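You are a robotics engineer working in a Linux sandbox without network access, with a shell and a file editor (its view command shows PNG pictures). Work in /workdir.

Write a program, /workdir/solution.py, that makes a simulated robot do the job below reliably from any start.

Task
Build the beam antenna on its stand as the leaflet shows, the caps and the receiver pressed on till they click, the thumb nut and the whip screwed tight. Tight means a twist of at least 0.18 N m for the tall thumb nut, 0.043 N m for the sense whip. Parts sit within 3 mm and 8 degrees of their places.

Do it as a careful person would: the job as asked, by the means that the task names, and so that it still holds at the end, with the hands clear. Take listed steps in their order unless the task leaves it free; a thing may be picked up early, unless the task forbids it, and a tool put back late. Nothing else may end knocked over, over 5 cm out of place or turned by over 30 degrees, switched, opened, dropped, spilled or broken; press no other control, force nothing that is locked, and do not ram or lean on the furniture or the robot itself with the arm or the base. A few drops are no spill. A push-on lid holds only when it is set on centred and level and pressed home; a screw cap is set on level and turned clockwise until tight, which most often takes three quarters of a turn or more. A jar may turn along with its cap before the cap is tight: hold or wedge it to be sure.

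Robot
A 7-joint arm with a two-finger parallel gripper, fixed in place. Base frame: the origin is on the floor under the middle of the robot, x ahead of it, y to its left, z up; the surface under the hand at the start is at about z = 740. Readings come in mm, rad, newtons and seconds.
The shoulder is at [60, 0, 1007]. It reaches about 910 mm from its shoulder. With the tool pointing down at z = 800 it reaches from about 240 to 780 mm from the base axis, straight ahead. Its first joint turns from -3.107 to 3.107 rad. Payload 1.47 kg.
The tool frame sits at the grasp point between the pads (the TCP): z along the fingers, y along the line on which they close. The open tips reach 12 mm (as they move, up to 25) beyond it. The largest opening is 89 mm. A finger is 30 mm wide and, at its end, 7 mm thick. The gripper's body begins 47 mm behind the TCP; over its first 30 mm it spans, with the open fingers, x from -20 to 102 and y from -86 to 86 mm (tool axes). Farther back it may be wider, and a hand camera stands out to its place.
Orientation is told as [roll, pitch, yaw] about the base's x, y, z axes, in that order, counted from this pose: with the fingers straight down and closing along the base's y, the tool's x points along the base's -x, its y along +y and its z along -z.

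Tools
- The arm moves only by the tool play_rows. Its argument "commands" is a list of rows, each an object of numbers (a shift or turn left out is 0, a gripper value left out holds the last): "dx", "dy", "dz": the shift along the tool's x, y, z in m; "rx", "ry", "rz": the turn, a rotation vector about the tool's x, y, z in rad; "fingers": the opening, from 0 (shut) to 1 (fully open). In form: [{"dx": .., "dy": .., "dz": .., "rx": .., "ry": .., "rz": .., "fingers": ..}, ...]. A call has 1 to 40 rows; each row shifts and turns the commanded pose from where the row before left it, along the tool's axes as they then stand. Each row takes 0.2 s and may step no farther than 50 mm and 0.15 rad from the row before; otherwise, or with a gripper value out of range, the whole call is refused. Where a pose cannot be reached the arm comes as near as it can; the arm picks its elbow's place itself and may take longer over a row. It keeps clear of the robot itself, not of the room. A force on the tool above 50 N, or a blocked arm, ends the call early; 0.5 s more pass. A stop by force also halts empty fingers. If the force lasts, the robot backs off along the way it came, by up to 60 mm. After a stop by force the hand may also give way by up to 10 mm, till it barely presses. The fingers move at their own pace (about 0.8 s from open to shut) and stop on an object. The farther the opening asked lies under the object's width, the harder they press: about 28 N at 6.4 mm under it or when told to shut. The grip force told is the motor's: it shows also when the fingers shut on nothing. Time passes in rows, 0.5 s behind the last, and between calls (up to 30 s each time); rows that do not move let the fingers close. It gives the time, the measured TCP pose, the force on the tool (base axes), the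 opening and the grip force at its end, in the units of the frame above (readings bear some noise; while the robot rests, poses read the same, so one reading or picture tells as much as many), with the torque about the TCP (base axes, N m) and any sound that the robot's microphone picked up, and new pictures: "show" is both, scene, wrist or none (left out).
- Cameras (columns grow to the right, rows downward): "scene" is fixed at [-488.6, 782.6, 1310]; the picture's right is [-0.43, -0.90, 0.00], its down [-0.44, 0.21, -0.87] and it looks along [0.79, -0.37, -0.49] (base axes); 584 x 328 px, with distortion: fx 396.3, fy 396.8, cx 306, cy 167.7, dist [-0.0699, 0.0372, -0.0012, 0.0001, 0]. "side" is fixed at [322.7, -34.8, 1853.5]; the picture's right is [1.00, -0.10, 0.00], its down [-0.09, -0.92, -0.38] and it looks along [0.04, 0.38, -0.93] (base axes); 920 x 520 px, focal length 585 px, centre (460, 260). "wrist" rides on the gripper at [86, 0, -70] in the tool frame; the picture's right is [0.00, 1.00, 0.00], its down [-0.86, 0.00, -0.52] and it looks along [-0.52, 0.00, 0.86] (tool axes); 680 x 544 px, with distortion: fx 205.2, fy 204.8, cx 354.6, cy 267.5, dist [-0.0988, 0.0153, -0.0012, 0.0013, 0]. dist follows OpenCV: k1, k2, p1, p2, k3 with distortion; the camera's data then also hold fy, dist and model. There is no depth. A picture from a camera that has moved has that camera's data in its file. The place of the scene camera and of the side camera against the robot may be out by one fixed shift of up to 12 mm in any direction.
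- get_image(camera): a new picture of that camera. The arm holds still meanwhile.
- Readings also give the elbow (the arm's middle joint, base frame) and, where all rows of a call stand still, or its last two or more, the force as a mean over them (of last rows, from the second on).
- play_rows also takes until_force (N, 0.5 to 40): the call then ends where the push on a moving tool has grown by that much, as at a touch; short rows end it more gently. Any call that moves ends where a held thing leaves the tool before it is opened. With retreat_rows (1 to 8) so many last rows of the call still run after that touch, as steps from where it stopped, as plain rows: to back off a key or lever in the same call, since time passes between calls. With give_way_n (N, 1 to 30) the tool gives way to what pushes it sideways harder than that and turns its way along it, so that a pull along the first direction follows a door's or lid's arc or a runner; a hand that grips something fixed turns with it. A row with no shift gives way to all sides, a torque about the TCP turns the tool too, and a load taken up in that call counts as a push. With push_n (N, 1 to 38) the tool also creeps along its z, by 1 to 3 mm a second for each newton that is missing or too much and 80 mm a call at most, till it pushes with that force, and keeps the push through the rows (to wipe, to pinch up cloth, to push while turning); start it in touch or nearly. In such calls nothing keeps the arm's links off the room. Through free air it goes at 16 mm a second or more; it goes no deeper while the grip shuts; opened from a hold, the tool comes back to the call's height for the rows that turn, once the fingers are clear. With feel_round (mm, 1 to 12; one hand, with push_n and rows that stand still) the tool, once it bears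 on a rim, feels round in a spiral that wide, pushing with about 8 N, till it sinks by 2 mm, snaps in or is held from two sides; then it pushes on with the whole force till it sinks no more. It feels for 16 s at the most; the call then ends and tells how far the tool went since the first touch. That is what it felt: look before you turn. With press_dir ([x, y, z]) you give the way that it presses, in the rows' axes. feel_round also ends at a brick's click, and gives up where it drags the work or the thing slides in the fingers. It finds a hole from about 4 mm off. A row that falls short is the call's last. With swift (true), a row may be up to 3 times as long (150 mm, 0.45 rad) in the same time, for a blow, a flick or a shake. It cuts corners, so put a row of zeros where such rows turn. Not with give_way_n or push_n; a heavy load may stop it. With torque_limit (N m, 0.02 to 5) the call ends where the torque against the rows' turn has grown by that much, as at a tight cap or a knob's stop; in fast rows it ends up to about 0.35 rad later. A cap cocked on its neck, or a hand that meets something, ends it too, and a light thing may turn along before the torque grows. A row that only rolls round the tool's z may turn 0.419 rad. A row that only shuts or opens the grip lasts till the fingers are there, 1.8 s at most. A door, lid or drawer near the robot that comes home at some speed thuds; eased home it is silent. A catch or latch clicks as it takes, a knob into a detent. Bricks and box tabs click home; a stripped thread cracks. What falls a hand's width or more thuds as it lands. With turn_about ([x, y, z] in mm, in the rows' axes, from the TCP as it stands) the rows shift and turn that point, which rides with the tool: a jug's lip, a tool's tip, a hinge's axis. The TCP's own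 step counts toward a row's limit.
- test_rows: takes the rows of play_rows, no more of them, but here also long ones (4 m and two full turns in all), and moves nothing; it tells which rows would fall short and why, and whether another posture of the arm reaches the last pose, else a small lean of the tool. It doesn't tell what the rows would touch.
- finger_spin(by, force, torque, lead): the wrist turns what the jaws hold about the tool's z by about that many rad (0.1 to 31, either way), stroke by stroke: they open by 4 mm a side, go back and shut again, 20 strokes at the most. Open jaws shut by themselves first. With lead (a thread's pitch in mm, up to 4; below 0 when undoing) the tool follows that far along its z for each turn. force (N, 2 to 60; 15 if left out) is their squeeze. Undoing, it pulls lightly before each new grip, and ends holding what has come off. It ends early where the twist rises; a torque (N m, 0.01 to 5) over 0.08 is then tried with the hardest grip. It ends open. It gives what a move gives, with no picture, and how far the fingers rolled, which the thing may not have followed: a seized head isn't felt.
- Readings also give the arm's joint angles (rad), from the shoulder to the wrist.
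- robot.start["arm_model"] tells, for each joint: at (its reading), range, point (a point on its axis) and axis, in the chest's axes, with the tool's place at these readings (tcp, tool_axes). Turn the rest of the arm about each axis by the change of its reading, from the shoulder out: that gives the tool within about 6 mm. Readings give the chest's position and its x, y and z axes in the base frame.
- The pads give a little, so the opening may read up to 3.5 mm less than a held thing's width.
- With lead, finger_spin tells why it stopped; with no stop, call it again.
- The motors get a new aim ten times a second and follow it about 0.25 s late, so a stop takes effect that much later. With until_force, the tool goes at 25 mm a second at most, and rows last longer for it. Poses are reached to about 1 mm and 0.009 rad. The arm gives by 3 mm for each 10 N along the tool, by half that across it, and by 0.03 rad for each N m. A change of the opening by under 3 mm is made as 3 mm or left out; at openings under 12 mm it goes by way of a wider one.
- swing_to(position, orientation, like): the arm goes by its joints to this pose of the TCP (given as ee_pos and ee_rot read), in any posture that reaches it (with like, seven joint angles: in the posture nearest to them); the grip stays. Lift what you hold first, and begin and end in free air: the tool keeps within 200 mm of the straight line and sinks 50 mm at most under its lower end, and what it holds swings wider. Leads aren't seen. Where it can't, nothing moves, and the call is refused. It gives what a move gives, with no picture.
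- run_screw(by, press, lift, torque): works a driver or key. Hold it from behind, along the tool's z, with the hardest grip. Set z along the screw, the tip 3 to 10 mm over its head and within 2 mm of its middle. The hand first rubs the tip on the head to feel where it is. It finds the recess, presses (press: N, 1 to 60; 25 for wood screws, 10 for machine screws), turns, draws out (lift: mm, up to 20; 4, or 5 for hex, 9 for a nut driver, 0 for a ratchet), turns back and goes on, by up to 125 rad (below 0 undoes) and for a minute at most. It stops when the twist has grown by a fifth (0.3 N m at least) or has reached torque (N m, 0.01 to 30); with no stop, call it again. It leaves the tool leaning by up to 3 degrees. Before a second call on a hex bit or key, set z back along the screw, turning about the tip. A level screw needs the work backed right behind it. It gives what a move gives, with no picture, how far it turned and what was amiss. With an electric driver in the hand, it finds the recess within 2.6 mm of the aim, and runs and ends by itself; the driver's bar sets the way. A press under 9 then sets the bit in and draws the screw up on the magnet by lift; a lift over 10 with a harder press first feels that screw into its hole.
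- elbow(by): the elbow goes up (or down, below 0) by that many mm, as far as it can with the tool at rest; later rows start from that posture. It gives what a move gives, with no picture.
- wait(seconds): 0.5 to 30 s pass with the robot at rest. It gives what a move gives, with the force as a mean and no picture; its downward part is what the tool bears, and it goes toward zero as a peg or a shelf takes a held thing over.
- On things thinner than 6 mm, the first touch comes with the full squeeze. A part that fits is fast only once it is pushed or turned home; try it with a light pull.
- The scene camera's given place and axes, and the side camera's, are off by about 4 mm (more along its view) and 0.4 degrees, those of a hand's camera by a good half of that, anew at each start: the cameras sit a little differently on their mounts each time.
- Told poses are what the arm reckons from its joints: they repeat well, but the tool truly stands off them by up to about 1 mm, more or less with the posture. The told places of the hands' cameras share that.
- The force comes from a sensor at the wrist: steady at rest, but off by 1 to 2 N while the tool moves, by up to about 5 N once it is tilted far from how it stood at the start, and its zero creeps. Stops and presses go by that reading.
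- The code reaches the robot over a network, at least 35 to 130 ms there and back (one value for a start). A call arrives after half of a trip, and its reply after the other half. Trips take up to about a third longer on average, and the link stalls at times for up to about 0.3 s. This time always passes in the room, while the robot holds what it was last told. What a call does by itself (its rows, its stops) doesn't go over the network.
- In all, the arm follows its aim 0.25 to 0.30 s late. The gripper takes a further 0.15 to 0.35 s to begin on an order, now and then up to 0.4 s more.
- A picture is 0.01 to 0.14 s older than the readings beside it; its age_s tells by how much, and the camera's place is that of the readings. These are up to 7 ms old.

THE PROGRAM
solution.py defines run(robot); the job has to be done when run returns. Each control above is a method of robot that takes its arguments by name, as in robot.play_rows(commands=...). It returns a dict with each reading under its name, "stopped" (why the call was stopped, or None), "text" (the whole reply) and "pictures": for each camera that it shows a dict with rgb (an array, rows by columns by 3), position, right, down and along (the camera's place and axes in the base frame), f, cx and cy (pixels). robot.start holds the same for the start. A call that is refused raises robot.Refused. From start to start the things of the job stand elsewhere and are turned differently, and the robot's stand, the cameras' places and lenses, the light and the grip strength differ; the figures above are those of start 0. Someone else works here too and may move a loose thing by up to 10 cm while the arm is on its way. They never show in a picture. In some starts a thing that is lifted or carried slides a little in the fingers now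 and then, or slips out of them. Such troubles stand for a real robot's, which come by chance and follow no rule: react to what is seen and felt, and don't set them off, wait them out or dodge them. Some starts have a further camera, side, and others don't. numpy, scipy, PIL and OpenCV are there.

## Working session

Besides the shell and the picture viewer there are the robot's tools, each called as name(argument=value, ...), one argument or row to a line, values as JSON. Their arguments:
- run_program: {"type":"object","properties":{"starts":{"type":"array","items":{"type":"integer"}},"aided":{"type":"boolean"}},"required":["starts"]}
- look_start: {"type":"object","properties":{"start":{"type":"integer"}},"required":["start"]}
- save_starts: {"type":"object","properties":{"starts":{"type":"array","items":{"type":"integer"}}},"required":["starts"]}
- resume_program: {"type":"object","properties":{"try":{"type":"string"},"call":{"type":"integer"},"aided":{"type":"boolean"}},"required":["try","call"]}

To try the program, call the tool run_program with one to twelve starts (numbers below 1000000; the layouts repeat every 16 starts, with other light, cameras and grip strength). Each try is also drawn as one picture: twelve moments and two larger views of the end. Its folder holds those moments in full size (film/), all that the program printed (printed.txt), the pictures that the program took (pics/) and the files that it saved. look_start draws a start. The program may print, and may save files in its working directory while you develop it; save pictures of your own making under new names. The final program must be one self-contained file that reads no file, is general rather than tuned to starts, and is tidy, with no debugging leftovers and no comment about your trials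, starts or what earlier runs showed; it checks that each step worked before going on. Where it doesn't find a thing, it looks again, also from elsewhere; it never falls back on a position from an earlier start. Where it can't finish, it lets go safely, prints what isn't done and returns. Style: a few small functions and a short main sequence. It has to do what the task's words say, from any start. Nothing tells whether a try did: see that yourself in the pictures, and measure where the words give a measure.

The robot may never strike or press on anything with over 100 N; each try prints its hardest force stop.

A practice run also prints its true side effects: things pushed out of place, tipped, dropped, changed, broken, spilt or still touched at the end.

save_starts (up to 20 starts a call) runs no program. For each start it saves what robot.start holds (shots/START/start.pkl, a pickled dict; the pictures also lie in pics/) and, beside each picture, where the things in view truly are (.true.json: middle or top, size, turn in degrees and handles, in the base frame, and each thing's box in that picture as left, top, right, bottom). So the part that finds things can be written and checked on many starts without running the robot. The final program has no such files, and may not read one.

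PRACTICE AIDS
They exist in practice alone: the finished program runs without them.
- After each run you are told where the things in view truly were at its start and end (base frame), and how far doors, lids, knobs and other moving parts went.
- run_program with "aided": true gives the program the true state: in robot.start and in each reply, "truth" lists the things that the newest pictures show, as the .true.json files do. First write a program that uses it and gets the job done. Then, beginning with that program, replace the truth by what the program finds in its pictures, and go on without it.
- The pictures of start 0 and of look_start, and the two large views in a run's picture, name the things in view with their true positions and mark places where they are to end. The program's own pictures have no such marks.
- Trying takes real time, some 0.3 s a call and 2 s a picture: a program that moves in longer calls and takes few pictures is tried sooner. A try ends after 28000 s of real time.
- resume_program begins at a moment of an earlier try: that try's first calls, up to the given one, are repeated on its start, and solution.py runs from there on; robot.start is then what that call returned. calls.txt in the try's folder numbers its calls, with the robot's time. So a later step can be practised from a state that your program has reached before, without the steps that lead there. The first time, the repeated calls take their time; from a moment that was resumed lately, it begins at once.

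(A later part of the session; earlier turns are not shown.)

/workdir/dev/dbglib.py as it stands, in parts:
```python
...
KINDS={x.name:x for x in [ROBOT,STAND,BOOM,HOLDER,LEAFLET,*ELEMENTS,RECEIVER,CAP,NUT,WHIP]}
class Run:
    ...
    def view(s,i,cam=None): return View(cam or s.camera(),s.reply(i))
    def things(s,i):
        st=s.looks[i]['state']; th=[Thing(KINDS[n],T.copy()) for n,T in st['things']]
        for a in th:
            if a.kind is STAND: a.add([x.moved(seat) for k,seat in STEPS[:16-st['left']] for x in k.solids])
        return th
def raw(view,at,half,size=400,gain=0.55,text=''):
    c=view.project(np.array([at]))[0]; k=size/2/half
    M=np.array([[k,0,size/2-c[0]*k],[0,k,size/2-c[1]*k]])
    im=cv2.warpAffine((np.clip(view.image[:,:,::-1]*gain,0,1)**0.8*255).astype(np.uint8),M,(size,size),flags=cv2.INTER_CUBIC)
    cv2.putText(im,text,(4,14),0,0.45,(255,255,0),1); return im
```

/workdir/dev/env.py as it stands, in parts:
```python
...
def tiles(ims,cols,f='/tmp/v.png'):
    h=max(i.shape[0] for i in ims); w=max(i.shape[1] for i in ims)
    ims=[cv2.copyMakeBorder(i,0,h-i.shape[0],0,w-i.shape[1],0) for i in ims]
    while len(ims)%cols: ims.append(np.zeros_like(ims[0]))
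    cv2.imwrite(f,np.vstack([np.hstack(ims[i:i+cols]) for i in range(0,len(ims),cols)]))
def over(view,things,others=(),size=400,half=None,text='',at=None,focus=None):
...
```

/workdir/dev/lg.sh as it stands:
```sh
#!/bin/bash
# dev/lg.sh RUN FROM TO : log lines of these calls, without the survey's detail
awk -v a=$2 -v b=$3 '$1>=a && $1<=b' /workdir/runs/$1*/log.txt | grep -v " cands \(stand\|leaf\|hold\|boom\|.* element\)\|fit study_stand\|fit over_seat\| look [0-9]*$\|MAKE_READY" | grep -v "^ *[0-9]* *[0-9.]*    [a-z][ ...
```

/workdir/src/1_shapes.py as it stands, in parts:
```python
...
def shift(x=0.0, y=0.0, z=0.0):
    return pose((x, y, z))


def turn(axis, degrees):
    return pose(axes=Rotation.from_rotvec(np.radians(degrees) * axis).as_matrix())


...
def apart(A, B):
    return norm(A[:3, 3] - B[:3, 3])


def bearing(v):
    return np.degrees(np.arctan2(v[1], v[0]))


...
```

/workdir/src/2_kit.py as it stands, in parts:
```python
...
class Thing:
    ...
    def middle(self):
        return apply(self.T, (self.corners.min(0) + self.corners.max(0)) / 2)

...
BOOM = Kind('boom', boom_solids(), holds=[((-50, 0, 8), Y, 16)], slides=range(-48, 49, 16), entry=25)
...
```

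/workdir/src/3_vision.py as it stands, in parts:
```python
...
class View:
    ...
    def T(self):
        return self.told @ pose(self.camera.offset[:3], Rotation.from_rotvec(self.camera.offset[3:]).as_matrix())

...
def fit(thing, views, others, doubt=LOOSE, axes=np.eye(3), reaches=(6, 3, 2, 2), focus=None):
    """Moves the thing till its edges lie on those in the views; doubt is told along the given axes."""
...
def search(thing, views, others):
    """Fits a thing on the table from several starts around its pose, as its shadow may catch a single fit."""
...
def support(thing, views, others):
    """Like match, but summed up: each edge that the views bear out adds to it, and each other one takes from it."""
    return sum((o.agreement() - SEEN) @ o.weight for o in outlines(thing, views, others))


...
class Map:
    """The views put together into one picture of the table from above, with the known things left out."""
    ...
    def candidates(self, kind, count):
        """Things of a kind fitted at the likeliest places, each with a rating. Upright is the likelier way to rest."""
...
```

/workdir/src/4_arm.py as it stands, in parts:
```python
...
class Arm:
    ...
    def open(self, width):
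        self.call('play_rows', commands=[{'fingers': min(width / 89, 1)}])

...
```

```bash
cd /workdir; cat > /tmp/c2.py <<'E'
exec(open('/workdir/dev/dbglib.py').read())
for d in sorted(glob.glob('/workdir/runs/03[34]_start*')):
    name=os.path.basename(d); R=Run(name)
    for i,l in enumerate(R.looks):
        if l['by']=='locate' and l['fits'] and l['fits'][0][0]=='boom':
            th=R.things(i); p=[t for t in th if t.kind is BOOM][0]; o=[t for t in th if t is not p]; v=R.view(i); t0=time.time()
            r=search(p,[v],o); s=support(p,[v],o)
            c=[(search(t,[v],o),t) for _,t in Map([v],p.T[:3,3],160,o).candidates(BOOM,2)]
            tw=[Thing(BOOM,p.T@shift(x)@turn(Z,a)) for x,a in ((0,180),(53,0),(-53,0),(-44*2,180),(66,180))]
            print(name,i,'%.2f %.0f'%(r,s),[(round(float(q),2),round(support(t,[v],o)),round(apart(t.T,p.T)),round(bearing((inv(p.T)@t.T)[:,0]))) for q,t in c],[(round(float(fit(t,[v],o)),2),round(support(t,[v],o))) for t in tw],round(time.time()-t0,1))
E
python3 /tmp/c2.py
```

```text
033_start1 20 0.57 117 [(0.55, 130, 154, 0), (0.53, 115, 89, 180)] [(0.44, 61), (0.17, -31), (0.51, 110), (0.52, 113), (0.29, 11)] 5.6
033_start2 16 0.59 149 [(0.27, 5, 173, 180), (0.5, 99, 67, -180)] [(0.57, 150), (0.49, 115), (0.44, 66), (0.4, 56), (0.5, 101)] 3.6
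033_start3 32 0.60 120 [(0.57, 141, 154, 0), (0.57, 140, 154, 0)] [(0.48, 67), (0.18, -24), (0.53, 110), (0.56, 117), (0.32, 17)] 5.3
034_start0 26 0.63 174 [(0.55, 121, 53, 180), (0.63, 175, 0, 0)] [(0.6, 173), (0.51, 127), (0.48, 83), (0.43, 70), (0.52, 112)] 7.2
034_start10 28 0.61 153 [(0.62, 154, 1, 0), (0.52, 103, 53, -180)] [(0.58, 151), (0.48, 107), (0.45, 66), (0.41, 58), (0.48, 94)] 7.1
034_start10 37 0.60 147 [(0.6, 148, 0, 0), (0.6, 147, 0, 0)] [(0.57, 145), (0.47, 102), (0.44, 64), (0.41, 57), (0.48, 94)] 4.7
034_start12 18 0.60 119 [(0.51, 105, 99, 180), (0.52, 119, 154, 0)] [(0.41, 50), (0.2, -19), (0.52, 104), (0.5, 97), (0.3, 13)] 4.0
034_start14 40 0.61 148 [(0.51, 103, 67, 180), (0.48, 79, 87, 180)] [(0.58, 149), (0.49, 114), (0.47, 71), (0.43, 62), (0.51, 103)] 3.7
034_start15 25 0.59 118 [(0.55, 138, 88, 0), (0.55, 138, 106, 0)] [(0.47, 64), (0.18, -25), (0.53, 112), (0.54, 116), (0.32, 15)] 4.3
034_start15 32 0.69 187 [(0.68, 184, 0, 0), (0.68, 193, 0, 180)] [(0.67, 191), (0.57, 147), (0.52, 94), (0.48, 85), (0.57, 126)] 3.1
034_start4 23 0.62 126 [(0.59, 134, 89, -180), (0.6, 161, 88, 0)] [(0.51, 76), (0.2, -20), (0.55, 122), (0.59, 134), (0.35, 23)] 4.9
034_start5 24 0.65 172 [(0.57, 123, 53, 180), (0.67, 180, 0, 0)] [(0.63, 172), (0.55, 137), (0.51, 92), (0.47, 80), (0.55, 115)] 4.6
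034_start6 20 0.55 102 [(0.55, 102, 0, 0), (0.5, 108, 154, 0)] [(0.44, 55), (0.16, -33), (0.48, 89), (0.49, 93), (0.3, 12)] 4.7
034_start7 24 0.56 104 [(0.54, 128, 89, 0), (0.51, 100, 89, 180)] [(0.45, 55), (0.17, -28), (0.49, 91), (0.51, 96), (0.32, 16)] 4.7
034_start8 26 0.61 126 [(0.55, 136, 106, 0), (0.55, 137, 106, 0)] [(0.47, 63), (0.19, -22), (0.54, 114), (0.53, 113), (0.32, 16)] 5.4
034_start8 33 0.61 167 [(0.55, 120, 55, -180), (0.54, 81, 87, 0)] [(0.67, 198), (0.49, 111), (0.46, 77), (0.48, 88), (0.58, 121)] 4.6
034_start9 29 0.64 158 [(0.6, 153, 0, 180), (0.54, 106, 53, -180)] [(0.6, 154), (0.5, 115), (0.46, 71), (0.42, 58), (0.49, 93)] 4.1
```

```bash
cd /workdir; for d in runs/033_start* runs/034_start*; do echo "$d: $(grep -c '' $d/printed.txt)"; grep "anew" $d/printed.txt | cut -c25-150; done; grep -h "thud" runs/03[34]*/log.txt | cut -c1-200
```

```text
runs/033_start1: 2
runs/033_start2: 3
runs/033_start3: 5
runs/034_start0: 2
runs/034_start10: 11
[call 268 insert step 0] the boom does not go on
[call 574 grasp step 11] the fingers missed the cap
[call 748 insert step 14] the receiver does not go on
[call 791 grasp step 14] the fingers missed the receiver
[call 815 carry step 14] it found no way there; nothing moved
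[call 844 carry step 14] it found no way there; nothing moved
[call 872 carry step 14] it found no way there; nothing moved
[call 900 carry step 14] it found no way there; nothing moved
[call 929 carry step 14] it found no way there; nothing moved
runs/034_start12: 4
[call 257 grasp step 8] there is no way to take the cap
[call 456 carry step 14] stopped in row 5: the held thing left the tool; the commanded pose is now the measured one
runs/034_start13: 9
[call 125 carry step 0] it found no way there; nothing moved
[call 152 carry step 0] it found no way there; nothing moved
[call 179 carry step 0] it found no way there; nothing moved
[call 206 carry step 0] it found no way there; nothing moved
[call 233 carry step 0] it found no way there; nothing moved
[call 260 carry step 0] it found no way there; nothing moved
[call 288 carry step 0] it found no way there; nothing moved
runs/034_start14: 4
[call 29 carry step 0] a place is out of reach
[call 70 grasp step 0] the thumb nut does not stay put
runs/034_start15: 3
[call 248 insert step 0] the boom does not go on
runs/034_start4: 2
runs/034_start5: 3
[call 361 grasp step 9] the fingers missed the cap
runs/034_start6: 9
[call 479 squeeze step 14] the receiver did not click
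[call 507 mount_next step 14] the receiver is not to be seen
[call 523 grasp step 14] there is no way to take the receiver
[call 540 grasp step 14] there is no way to take the receiver
[call 558 locate step 14] the receiver is not where it was
[call 576 grasp step 14] there is no way to take the receiver
[call 602 mount_next step 14] the receiver is not to be seen
runs/034_start7: 9
[call 172 carry step 1] the held thing left the tool; the commanded pose is now the measured one
[call 186 mount_next step 1] there is no way to take the thumb nut
[call 199 mount_next step 1] there is no way to take the thumb nut
[call 211 mount_next step 1] there is no way to take the thumb nut
[call 223 mount_next step 1] there is no way to take the thumb nut
[call 236 mount_next step 1] there is no way to take the thumb nut
[call 248 mount_next step 1] there is no way to take the thumb nut
runs/034_start8: 10
[call 258 insert step 0] the boom does not go on
[call 333 insert step 2] the antenna is not where it was
[call 359 carry step 2] stopped in row 5: the held thing left the tool; the commanded pose is now the measured one
[call 384 insert step 2] the antenna is not where it was
[call 413 insert step 2] the antenna is not where it was
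[call 442 insert step 2] the antenna is not where it was
[call 471 insert step 2] the antenna is not where it was
[call 500 insert step 2] the antenna is not where it was
runs/034_start9: 3
[call 74 grasp step 0] there is no way to take the cap
  93  237.6          . play_ n5 [147.1 736.1 909.0] y65.0 t15.3 F [ 0.6 -1.1  0.6] o 0.0 23.2 heard: thud stopped in row 5: the held thing left the tool; the commanded pose is 
 308  779.2        . swing [592.6 216.1 903.1] y39.0 t0.3 F [-1.3  2.4  1.2] o 0.0 19.8 [ 0.39  0.41 -0.01  1.69 -0.    1.04 -0.29] heard: thud stopped: the held thing left the tool; the commanded pos
 172  356.6        . swing [548.4 226.7 923.0] y105.3 t0.3 F [-0.6  1.9  0.2] o 0.0 19.8 [ 0.37  0.27  0.07  1.83 -0.01  1.04 -1.4 ] heard: thud stopped: the held thing left the tool; the commanded po
 359  888.9        . play_ n5 [639.3 -278.0 903.5] y2.8 t0.0 F [ 0.9  0.9 -0.3] o 0.0 20.6 heard: thud stopped in row 5: the held thing left the tool; the commanded pose is 
```

```bash
cd /workdir; grep -n "SETBACK" runs/034_start7/log.txt | head -3; n=$(grep "SETBACK" runs/034_start7/log.txt | head -1 | awk '{print $1}'); dev/lg.sh 034_start7 $((n-14)) $((n+14)) 170 | grep -v "search\|cands"
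```

```text
404: 172  356.6        SETBACK the held thing left the tool; the commanded pose is now the measured one
480: 186  378.1    SETBACK there is no way to take the thumb nut
554: 199  428.0    SETBACK there is no way to take the thumb nut
158 . play_ n1 [376.2 433.3 844.7] y134.8 t0.1 F [-0.6 -0.2 -1.3] o 15.9 28.6
159 . play_ n15 F4 [376.8 434.3 817.2] y134.8 t0.0 F [-0.6  0.   0.4] o 15.9 27.9
159 RELEASE
160 . play_ n1 o24 [376.6 434.0 816.5] y134.8 t0.4 F [-0.3 -0.3  0. ] o 24.4 0.2
161 . play_ n2 [375.9 434.2 862.0] y134.8 t0.4 F [-0.6  0.  -0.5] o 24.4 0.0
161 INSPECT boom[411.8 398.0 789.8] y-45.1 t0.1
162 . play_ n1 look [376.1 434.3 861.7] y134.8 t0.4 F [-0.9 -0.3  0.3] o 24.4 0.1
162 fit inspect stand 0.69 [412.1 397.9 739.8] y-45.5 t0.1 moved [ 0.39 -0.18 -0.02] turned 0.4 
162 fit inspect boom 0.59 [411.8 398.4 789.1] y-45.1 t0.1 moved [-0.36  0.5  -0.65] turned 0.4 TRUTH err [-0.41 -0.24 -0.86] yaw -45.0 tilt 0
162 MOUNT_NEXT thumb nut
162 GRASP thumb nut[574.0 168.0 740.0] y30.0 t0.0
163 . play_ n2 [376.0 433.6 899.6] y134.7 t0.4 F [-0.6 -0.1 -0.2] o 24.4 0.1
164 . play_ n1 o39 [376.0 433.9 900.0] y134.8 t0.4 F [-0.3 -0.2  0.3] o 39.1 0.1
165 . swing [573.0 169.4 899.1] y120.2 t0.2 F [-0.1 -0.3  0.3] o 39.1 0.1 [ 0.3   0.3   0.01  1.86 -0.    0.98 -1.78]
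166 . play_ n3 [573.7 168.3 831.7] y120.1 t0.2 F [-0.4  0.1  0.3] o 39.1 0.0
166 LOCATE thumb nut[574.0 168.0 740.0] y30.0 t0.0
167 . play_ n1 look [573.7 168.4 831.8] y120.1 t0.2 F [-0.6  0.   0.5] o 39.1 0.1
168 . play_ n1 [573.7 168.4 831.7] y120.1 t0.2 F [-0.3 -0.1  0.5] o 39.1 0.0
169 . play_ n9 F4 [573.6 168.8 787.3] y120.1 t0.2 F [-0.3  0.3  0.1] o 39.1 0.0
170 . play_ n1 o0 [573.6 168.8 787.4] y120.1 t0.2 F [-0.3  0.1  0.5] o 25.2 28.1
170 plan width 25 grip [0.0 0.0 47.4] y90.0 t0.0 target [412.2 397.9 805.8] y-45.5 t0.1
170 INSERT
170 CARRY
171 . play_ n5 [573.0 168.7 922.4] y120.1 t0.3 F [-0.2 -0.3 -0.5] o 25.2 27.7
172 . swing [548.4 226.7 923.0] y105.3 t0.3 F [-0.6  1.9  0.2] o 0.0 19.8 [ 0.37  0.27  0.07  1.83 -0.01  1.04 -1.4 ] heard: thud stopped: the held thing left the tool; t
172 SETBACK the held thing left the tool; the commanded pose is now the measured one
172 LET_GO
172 RELEASE
173 . play_ n1 o33 [550.2 221.6 922.9] y105.2 t0.2 F [-0.5 -0.1  0.3] o 32.8 0.1
174 . play_ n2 [550.5 221.6 967.5] y105.1 t0.3 F [-0.3  0.3 -0.2] o 32.8 0.1
174 SURVEY
174 LOOK_ROUND
175 . play_ n1 o89 [550.6 221.8 967.8] y105.2 t0.2 F [-0.4  0.5  0. ] o 88.4 0.1
176 . swing [545.1 -78.4 998.7] y31.6 t6.2 F [-0.2 -0.2  0.1] o 88.4 0.0 [ 0.07 -0.03 -0.23  2.01 -0.01  1.05 -0.7 ]
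177 . swing [382.0 -299.6 1014.8] y-42.8 t12.1 F [-0.4  0.   0.1] o 88.4 0.2 [-0.75 -0.28 -0.    2.26 -0.    0.96  0.  ]
178 . play_ n1 look [382.1 -299.6 1014.8] y-42.8 t12.1 F [-0.6 -0.1  0. ] o 88.4 0.1
179 . swing [496.0 -60.6 1014.7] y-8.1 t11.8 F [-0.3 -0.2  0.5] o 88.4 0.1 [-0.14 -0.28  0.01  2.25 -0.    0.96  0.01]
180 . play_ n1 look [495.8 -60.9 1014.9] y-8.2 t11.8 F [-0.2 -0.2  0.4] o 88.4 0.1
181 . swing [452.8 199.2 1014.6] y27.0 t12.0 F [-0.4  0.1  0.1] o 88.4 0.0 [ 0.45 -0.28  0.01  2.25  0.01  0.96 -0.01]
182 . play_ n1 look [451.8 200.1 1014.7] y27.0 t12.0 F [-0.1  0.1 -0.1] o 88.4 0.0
183 . swing [265.1 389.2 1015.3] y61.9 t11.9 F [-0.1  0.   0.2] o 88.4 0.1 [ 1.1  -0.28 -0.01  2.25 -0.01  0.96  0.01]
184 . play_ n1 look [266.2 388.0 1015.1] y61.9 t11.9 F [-0.4  0.   0. ] o 88.4 0.1
185 . swing [7.3 436.9 1015.1] y96.8 t11.8 F [-0.3 -0.3 -0.1] o 88.4 0.0 [ 1.64 -0.28  0.04  2.25  0.02  0.96 -0.02]
186 . play_ n1 look [6.1 436.9 1015.0] y96.8 t11.8 F [-0.1  0.  -0.1] o 88.4 0.0
186 fit survey stand 0.55 [411.8 398.9 740.0] y-45.1 t0.1 moved [-0.29  0.97  0.22] turned 0.5 
186 LAY_OUT
186 MOUNT_NEXT thumb nut
186 SETBACK there is no way to take the thumb nut
186 LET_GO
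186 SURVEY
186 LOOK_ROUND
```

```bash
cd /workdir; dev/lg.sh 034_start5 354 361 200 | cut -c1-200; echo; dev/lg.sh 034_start10 567 574 200; echo;  dev/lg.sh 034_start9 70 74 200;  echo;  dev/lg.sh 034_start12 252 257 200
```

```text
354 . play_ n1 o30 [524.7 190.7 900.5] y15.0 t0.3 F [-1.2 -0.4  0.6] o 30.0 0.1
355 . swing [403.4 355.2 900.2] y22.0 t0.2 F [-0.7 -0.7  0.7] o 30.0 0.1 [ 0.79  0.15  0.02  2.05 -0.    0.94  0.42]
356 . play_ n3 [403.3 355.0 812.8] y22.0 t0.2 F [-0.7 -0.3  0. ] o 30.0 0.0
356 LOCATE cap[402.9 355.5 740.0] y-172.9 t0.0
357 . play_ n1 look [403.3 355.0 812.9] y22.0 t0.2 F [-0.6 -0.5  0.1] o 30.0 0.0
357 search cap 0.74 [403.3 355.5 740.0] y-171.1 t0.0 moved [ 0.36 -0.   -0.  ] TRUTH err [ 1.31 -0.5   0.49] yaw 130.0
357 cands cap 0.73:[403.3 355.5 740.0] y18.4 t0.0 0.39:[396.3 352.3 748.0] y115.0 t90.0
357 search cap 0.74 [403.3 355.5 740.0] y22.9 t0.0 moved [-0.02  0.03 -0.  ] TRUTH err [ 1.31 -0.51  0.5 ] yaw 130.0
357 search cap 0.63 [396.4 352.1 748.0] y117.1 t90.0 moved [ 0.11 -0.2  -0.02] TRUTH err [ 1.09 -0.45  0.98] yaw 130.0
358 . play_ n1 [403.5 355.5 812.9] y23.8 t0.3 F [-0.4 -0.4  0.3] o 30.0 0.0
359 . play_ n9 F4 [403.4 355.6 767.7] y23.8 t0.3 F [-0.4  0.1  0.5] o 30.0 0.1
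360 . play_ n1 o0 [403.5 355.6 767.8] y23.7 t0.3 F [-0.5 -0.1  0.5] o 0.0 21.8
361 . play_ n1 o30 [403.5 355.6 767.8] y23.7 t0.3 F [-0.4  0.   0.4] o 30.0 0.1
361 SETBACK the fingers missed the cap
361 LET_GO

567 . play_ n1 o30 [574.9 235.7 899.6] y15.7 t0.2 F [-0.6  0.7  0.2] o 29.7 0.1
568 . swing [609.1 -250.0 899.9] y19.7 t0.1 F [-0.6  0.5  0.5] o 29.7 0.1 [-0.41  0.51 -0.01  1.55  0.    1.09 -0.77]
569 . play_ n3 [607.8 -252.1 813.7] y19.7 t0.1 F [-0.6  1.1  0.6] o 29.7 0.0
569 LOCATE cap[608.5 -251.5 739.9] y19.7 t0.0
570 . play_ n1 look [608.6 -251.7 813.9] y19.7 t0.1 F [-0.7  0.8  0.6] o 29.7 0.2
570 search cap 0.62 [608.3 -252.2 739.9] y35.8 t0.0 moved [-0.2  -0.68  0.  ] TRUTH err [ 0.3  -0.2   0.38] yaw 96.0
570 cands cap 0.61:[608.4 -252.2 740.0] y177.2 t0.0 0.32:[615.3 -254.6 748.0] y-94.8 t90.0
570 search cap 0.61 [608.4 -252.2 740.0] y168.6 t0.0 moved [-0.01  0.02  0.  ] TRUTH err [ 0.36 -0.16  0.5 ] yaw 96.0
570 search cap 0.26 [567.9 -390.4 740.0] y-170.7 t0.0 moved [0.93 0.34 0.02]
570 search cap 0.62 [615.9 -249.8 748.0] y-72.1 t90.0 moved [ 0.56  4.83 -0.01] TRUTH err [ 0.74 -0.09  0.99] yaw 96.0
570 search cap 0.24 [567.0 -382.0 748.0] y-26.3 t90.0 moved [1.15 1.66 0.02]
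571 . play_ n1 [608.6 -251.8 814.0] y20.7 t0.2 F [-0.4  0.8  0.7] o 29.7 0.0
572 . play_ n9 F4 [607.8 -252.1 768.8] y20.7 t0.2 F [-0.5  0.6  0.6] o 29.7 0.1
573 . play_ n1 o0 [607.9 -252.1 769.0] y20.7 t0.2 F [-0.6  0.8  0.8] o 0.0 20.9
574 . play_ n1 o30 [607.9 -252.1 769.0] y20.7 t0.2 F [-0.6  0.7  0.7] o 30.0 0.0
574 SETBACK the fingers missed the cap
574 LET_GO

70 . play_ n3 [337.2 276.0 900.0] y45.0 t0.2 F [-0.1  0.3 -0.4] o 29.6 0.0
71 . play_ n1 o30 [337.4 276.2 899.9] y45.0 t0.1 F [ 0.1  0.  -0.4] o 29.6 0.1
72 . swing [327.0 353.0 899.7] y51.3 t0.3 F [ 0.  -0.2 -0.2] o 29.6 0.1 [ 0.78 -0.    0.14  2.25 -0.    0.9   0.03]
73 . play_ n3 [328.0 353.1 814.0] y51.2 t0.2 F [0.4 0.1 0.3] o 29.6 0.1
73 LOCATE cap[327.4 352.6 739.8] y21.3 t0.0
74 . play_ n1 look [327.6 352.8 814.0] y51.2 t0.2 F [-0.1  0.   0. ] o 29.6 0.1
74 search cap 0.55 [327.1 353.0 739.8] y107.8 t0.0 moved [-0.31  0.4  -0.  ] TRUTH err [1.05 0.05 0.34] yaw 153.0
74 cands cap 0.41:[327.1 353.1 740.0] y-7.7 t0.0 0.29:[320.8 349.0 748.0] y111.4 t90.0
74 search cap 0.55 [327.1 353.1 740.0] y51.7 t0.0 moved [-0.01 -0.03 -0.  ] TRUTH err [1.13 0.09 0.49] yaw 153.0
74 search cap 0.66 [322.9 347.3 748.0] y146.7 t90.0 moved [ 2.07 -1.73 -0.01] TRUTH err [0.99 0.53 0.99] yaw 153.0
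74 SETBACK there is no way to take the cap
74 LET_GO

252 . play_ n1 look [522.1 -235.5 878.6] y-0.1 t0.4 F [ 0.  -0.1 -0.1] o 30.3 0.1
252 fit inspect stand 0.66 [523.1 -59.9 740.6] y-90.3 t0.2 moved [ 0.04 -0.13 -0.01] turned 0.1 
252 fit inspect purple element 0.70 [522.6 -235.7 806.6] y-90.2 t0.3 moved [ 0.19  0.11 -0.25] turned 0.5 TRUTH err [0.54 0.29 0.62] yaw 90.0 tilt 0
252 MOUNT_NEXT cap
252 GRASP cap[628.9 -25.3 739.7] y12.3 t0.0
253 . play_ n1 [522.3 -235.9 899.5] y-0.1 t0.4 F [ 0.1 -0.3  0. ] o 30.3 0.0
254 . play_ n1 o30 [522.6 -235.6 899.7] y-0.1 t0.4 F [ 0.4 -0.2  0.2] o 30.3 0.1
255 . swing [631.0 -29.0 899.1] y-62.7 t0.2 F [-0.1 -0.3  0.3] o 30.3 0.0 [-0.07  0.4   0.02  1.71 -0.01  1.03  1.05]
256 . play_ n3 [631.5 -29.0 814.0] y-62.7 t0.2 F [ 0.1 -0.2  0.6] o 30.3 0.2
256 LOCATE cap[628.9 -25.3 739.7] y12.3 t0.0
257 . play_ n1 look [631.0 -28.7 813.4] y-62.7 t0.2 F [-0.1 -0.1  0.1] o 30.3 0.0
257 search cap 0.58 [629.9 -25.3 739.7] y14.9 t0.0 moved [ 0.95 -0.01 -0.01] TRUTH err [-0.11  0.69  0.22] yaw 19.0
257 cands cap 0.57:[630.0 -25.5 740.0] y-175.8 t0.0 0.27:[624.2 -19.7 748.0] y62.4 t90.0
257 search cap 0.58 [630.0 -25.4 740.0] y176.2 t0.0 moved [ 0.06  0.05 -0.01] TRUTH err [0.05 0.57 0.49] yaw 19.0
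257 search cap 0.62 [626.3 -19.5 748.0] y32.1 t90.0 moved [ 2.07  0.22 -0.01] TRUTH err [0.26 0.13 0.98] yaw 19.0
257 SETBACK there is no way to take the cap
257 LET_GO
```

```bash
cd /workdir; dev/lg.sh 034_start14 18 29 200 | grep -v cands; echo; dev/lg.sh 034_start14 42 70 200 | grep -v "cands\|play_"
```

```text
18 . play_ n1 look [505.0 37.3 890.4] y4.4 t0.1 F [0.4 0.  0.1] o 88.7 0.1
19 . swing [504.3 37.1 890.5] y-75.8 t0.2 F [ 0.1 -0.1  0.2] o 88.7 0.0 [ 0.38  0.02 -0.29  2.25  0.01  0.87  1.4 ]
20 . play_ n1 look [504.1 37.0 890.5] y-75.7 t0.3 F [ 0.  -0.2  0.3] o 88.7 0.0
20 LAY_OUT
20 RESTAGE thumb nut[547.5 203.8 747.6] y37.5 t78.0
20 GRASP thumb nut[547.5 203.8 747.6] y37.5 t78.0
21 . play_ n1 o39 [504.1 37.1 890.4] y-75.7 t0.3 F [ 0.  -0.1  0. ] o 39.2 0.0
22 . play_ n1 [504.6 37.1 899.3] y-75.7 t0.2 F [0.  0.  0.1] o 39.2 0.1
23 . swing [569.0 175.6 903.2] y-52.4 t29.9 F [-1.5  1.4  1. ] o 39.2 0.0 [ 0.15  0.48 -0.    1.61  0.46  1.35  0.89]
24 . play_ n3 [568.7 176.4 816.5] y-52.4 t30.0 F [-1.4  0.9  1.2] o 39.2 0.1
24 LOCATE thumb nut[547.5 203.8 747.6] y37.5 t78.0
25 . play_ n1 look [568.5 176.0 816.7] y-52.5 t29.9 F [-1.9  0.7  1.1] o 39.2 0.1
25 search thumb nut 0.66 [548.3 203.8 747.6] y37.5 t78.1 moved [0.81 0.01 0.02] TRUTH err [ 0.74 -0.74  0.25] yaw 128.0
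25 search thumb nut 0.16 [571.9 180.3 739.9] y-67.1 t0.2 moved [ 3.43  2.25 -0.04]
25 search thumb nut 0.17 [571.8 180.7 740.0] y34.9 t0.1 moved [ 11.75 -13.22   0.01]
25 search thumb nut 0.65 [547.8 204.3 747.3] y37.7 t78.0 moved [-1.18  0.27  0.01] TRUTH err [ 0.26 -0.22 -0.04] yaw 128.0
25 search thumb nut 0.66 [548.0 204.2 747.3] y37.6 t78.0 moved [ 3.07 -2.33  0.02] TRUTH err [ 0.42 -0.37 -0.04] yaw 128.0
26 . play_ n2 [571.4 174.2 817.5] y-52.4 t37.4 F [-1.9  0.8  1.5] o 39.2 0.0
27 . play_ n9 F4 [571.5 173.6 772.1] y-52.5 t37.4 F [-2.3  1.   1.6] o 39.2 0.0
28 . play_ n1 o0 [571.5 174.2 772.1] y-52.5 t37.4 F [-2.4  1.   1.9] o 24.8 28.3
28 plan width 25 grip [-0.0 16.2 41.9] y-90.0 t40.6 target [516.0 -240.0 740.0] y60.0 t0.0
28 CARRY
29 . play_ n5 [570.8 174.1 906.8] y-52.5 t37.4 F [-2.3  1.7  1.1] o 24.8 27.9
29 SETBACK a place is out of reach
29 LET_GO

42 . swing [266.2 388.3 1014.8] y62.3 t12.0 F [0.1 0.8 0.3] o 88.7 0.1 [ 1.11 -0.28 -0.03  2.26 -0.01  0.96  0.  ]
44 . swing [5.7 436.3 1014.8] y96.9 t11.9 F [-0.1  0.2 -0.1] o 88.7 0.0 [ 1.64 -0.28  0.05  2.25  0.01  0.96 -0.01]
45 fit survey stand 0.56 [523.8 39.5 740.4] y-90.7 t0.1 moved [ 0.35 -0.14  0.33] turned 0.8 
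45 LAY_OUT
45 RESTAGE thumb nut[547.7 204.8 747.3] y35.4 t78.0
45 GRASP thumb nut[547.7 204.8 747.3] y35.4 t78.0
47 . swing [320.2 414.8 962.8] y108.8 t16.1 F [-0.7  0.1  0.4] o 38.9 0.1 [ 0.83  0.13  0.06  1.91  0.28  1.2  -1.14]
48 . swing [569.9 173.9 903.6] y125.4 t37.4 F [-1.8  1.3  1.7] o 38.9 0.0 [ 0.11  0.53 -0.02  1.56  0.57  1.44 -2.29]
49 LOCATE thumb nut[547.7 204.8 747.3] y35.4 t78.0
50 search thumb nut 0.24 [547.0 205.2 747.3] y35.9 t78.1 moved [-0.66  0.37  0.  ] TRUTH err [ 0.06  0.3  -0.06] yaw 179.0
50 search thumb nut 0.34 [554.9 195.1 740.0] y-156.3 t0.0 moved [-4.35  3.28 -0.  ] TRUTH err [-2.11  4.06  6.5 ] yaw 179.0
50 search thumb nut 0.22 [465.8 351.5 740.0] y-179.4 t0.0 moved [  5.12 -11.6   -0.02]
50 search thumb nut 0.24 [547.0 205.2 747.3] y35.9 t78.1 moved [-0.18  0.16  0.  ] TRUTH err [ 0.05  0.3  -0.07] yaw 179.0
50 search thumb nut 0.16 [563.0 158.0 747.3] y-173.2 t78.0 moved [ 4.88  3.07 -0.01]
53 . swing [554.8 194.7 898.8] y83.8 t0.2 F [ 0.6 -0.3 -0.1] o 38.9 0.0 [ 0.39  0.27 -0.01  1.9   0.01  0.97 -1.09]
54 LOCATE thumb nut[554.9 195.1 740.0] y-156.3 t0.0
55 search thumb nut 0.28 [561.8 197.6 740.0] y-178.1 t0.0 moved [ 6.88  2.56 -0.01] TRUTH err [4.77 6.63 6.49] yaw 179.0
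55 search thumb nut 0.28 [561.8 197.3 740.0] y26.2 t0.1 moved [-3.69 13.17 -0.01] TRUTH err [4.84 6.28 6.49] yaw 179.0
55 search thumb nut 0.27 [562.1 197.2 740.0] y-158.2 t0.0 moved [ 5.47 -2.8  -0.01] TRUTH err [5.11 6.21 6.49] yaw 179.0
55 search thumb nut 0.37 [547.3 205.2 747.3] y35.2 t78.0 moved [-0.2  -0.14  0.  ] TRUTH err [ 0.2   0.26 -0.06] yaw 179.0
55 search thumb nut 0.32 [556.8 159.6 747.3] y165.1 t78.0 moved [ 2.    2.32 -0.  ]
58 . swing [569.1 173.8 903.3] y125.1 t37.4 F [-1.9  1.   1.5] o 38.9 0.1 [ 0.09  0.53  0.    1.57  0.56  1.43 -2.28]
59 LOCATE thumb nut[547.3 205.2 747.3] y35.2 t78.0
60 search thumb nut 0.24 [547.0 205.4 747.3] y35.9 t78.1 moved [-0.31  0.18 -0.  ] TRUTH err [ 0.06  0.56 -0.08] yaw 179.0
60 search thumb nut 0.34 [554.6 194.9 740.0] y-170.5 t0.0 moved [-0.93  1.16 -0.  ] TRUTH err [-2.43  3.95  6.49] yaw 179.0
60 search thumb nut 0.28 [562.2 187.4 740.0] y5.9 t0.0 moved [-0.99  3.45  0.  ] TRUTH err [ 5.19 -3.57  6.5 ] yaw 179.0
60 search thumb nut 0.24 [547.0 205.4 747.3] y35.9 t78.1 moved [-0.26  0.26 -0.  ] TRUTH err [ 0.07  0.56 -0.08] yaw 179.0
60 search thumb nut 0.17 [565.3 154.4 747.3] y-176.6 t78.0 moved [ 8.44 -1.16  0.01]
63 . swing [554.3 194.6 899.2] y84.4 t0.2 F [ 0.1 -0.1  0.2] o 38.9 0.0 [ 0.39  0.27 -0.02  1.9   0.01  0.97 -1.11]
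64 LOCATE thumb nut[554.6 194.9 740.0] y-170.5 t0.0
65 search thumb nut 0.28 [562.4 197.1 740.0] y-152.7 t0.0 moved [ 7.83  2.2  -0.01] TRUTH err [5.41 6.15 6.48] yaw 179.0
65 search thumb nut 0.15 [571.1 175.4 740.0] y-54.0 t0.1 moved [ 2.9  -2.88  0.02]
65 search thumb nut 0.28 [562.4 197.1 740.0] y-116.1 t0.1 moved [ 4.47 -2.08 -0.01] TRUTH err [5.42 6.09 6.49] yaw 179.0
65 search thumb nut 0.37 [547.6 205.1 747.3] y35.0 t78.0 moved [-0.27 -0.16  0.01] TRUTH err [ 0.42  0.05 -0.06] yaw 179.0
65 search thumb nut 0.33 [553.5 161.8 747.3] y156.3 t78.0 moved [-1.66  4.85 -0.01] TRUTH err [  3.43 -13.54  -0.05] yaw 179.0
68 . swing [569.8 174.2 904.2] y124.9 t37.4 F [-2.1  1.1  1.6] o 38.9 0.1 [ 0.1   0.53  0.    1.56  0.56  1.44 -2.27]
69 LOCATE thumb nut[547.6 205.1 747.3] y35.0 t78.0
70 search thumb nut 0.25 [547.0 205.3 747.3] y35.8 t78.1 moved [-0.54  0.19 -0.  ] TRUTH err [ 0.07  0.37 -0.07] yaw 179.0
70 search thumb nut 0.32 [554.0 194.1 740.0] y167.5 t0.0 moved [-0.65 -1.33 -0.02] TRUTH err [-3.04  3.06  6.47] yaw 179.0
70 search thumb nut 0.08 [381.2 369.2 740.0] y-4.4 t0.0 moved [-0.68 -0.2   0.  ]
70 search thumb nut 0.25 [547.0 205.3 747.3] y35.8 t78.0 moved [-0.27  0.27 -0.  ] TRUTH err [ 0.07  0.39 -0.07] yaw 179.0
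70 search thumb nut 0.21 [561.9 167.6 747.3] y-165.3 t78.0 moved [ 4.75 12.29 -0.01] TRUTH err [ 0.54 -6.84 -0.06] yaw 179.0
70 SETBACK the thumb nut does not stay put
70 LET_GO
```

```bash
cd /workdir; grep -n " look [0-9]*$" runs/034_start14/log.txt | awk '$2==50||$2==55||$2==25'; grep -n " look [0-9]*$" runs/034_start9/log.txt | awk '$2==74'; cat > /tmp/a.py <<'E'
exec(open('/workdir/dev/dbglib.py').read())
ims=[]
for name,call,k in (('034_start14',50,0),('034_start14',55,3),('034_start14',25,0),('034_start9',74,0),('034_start9',74,2),('034_start12',257,2)):
    R=Run(name); i=[j for j,l in enumerate(R.looks) if l['call']==call][0]; v=R.view(i); n,T0,T,r=R.looks[i]['fits'][k]
    me=Thing(KINDS[n],T); ims+=[raw(v,me.middle(),45,380,text=f'{name} {i}'),over(v,[me],[],380,45,f'{r:.2f}',me.middle())]
tiles(ims,4)
E
python3 /tmp/a.py
```

```text
98:  25   78.5            look 8
187:  50  153.1            look 14
200:  55  161.2            look 15
204:  74  166.9            look 15
```

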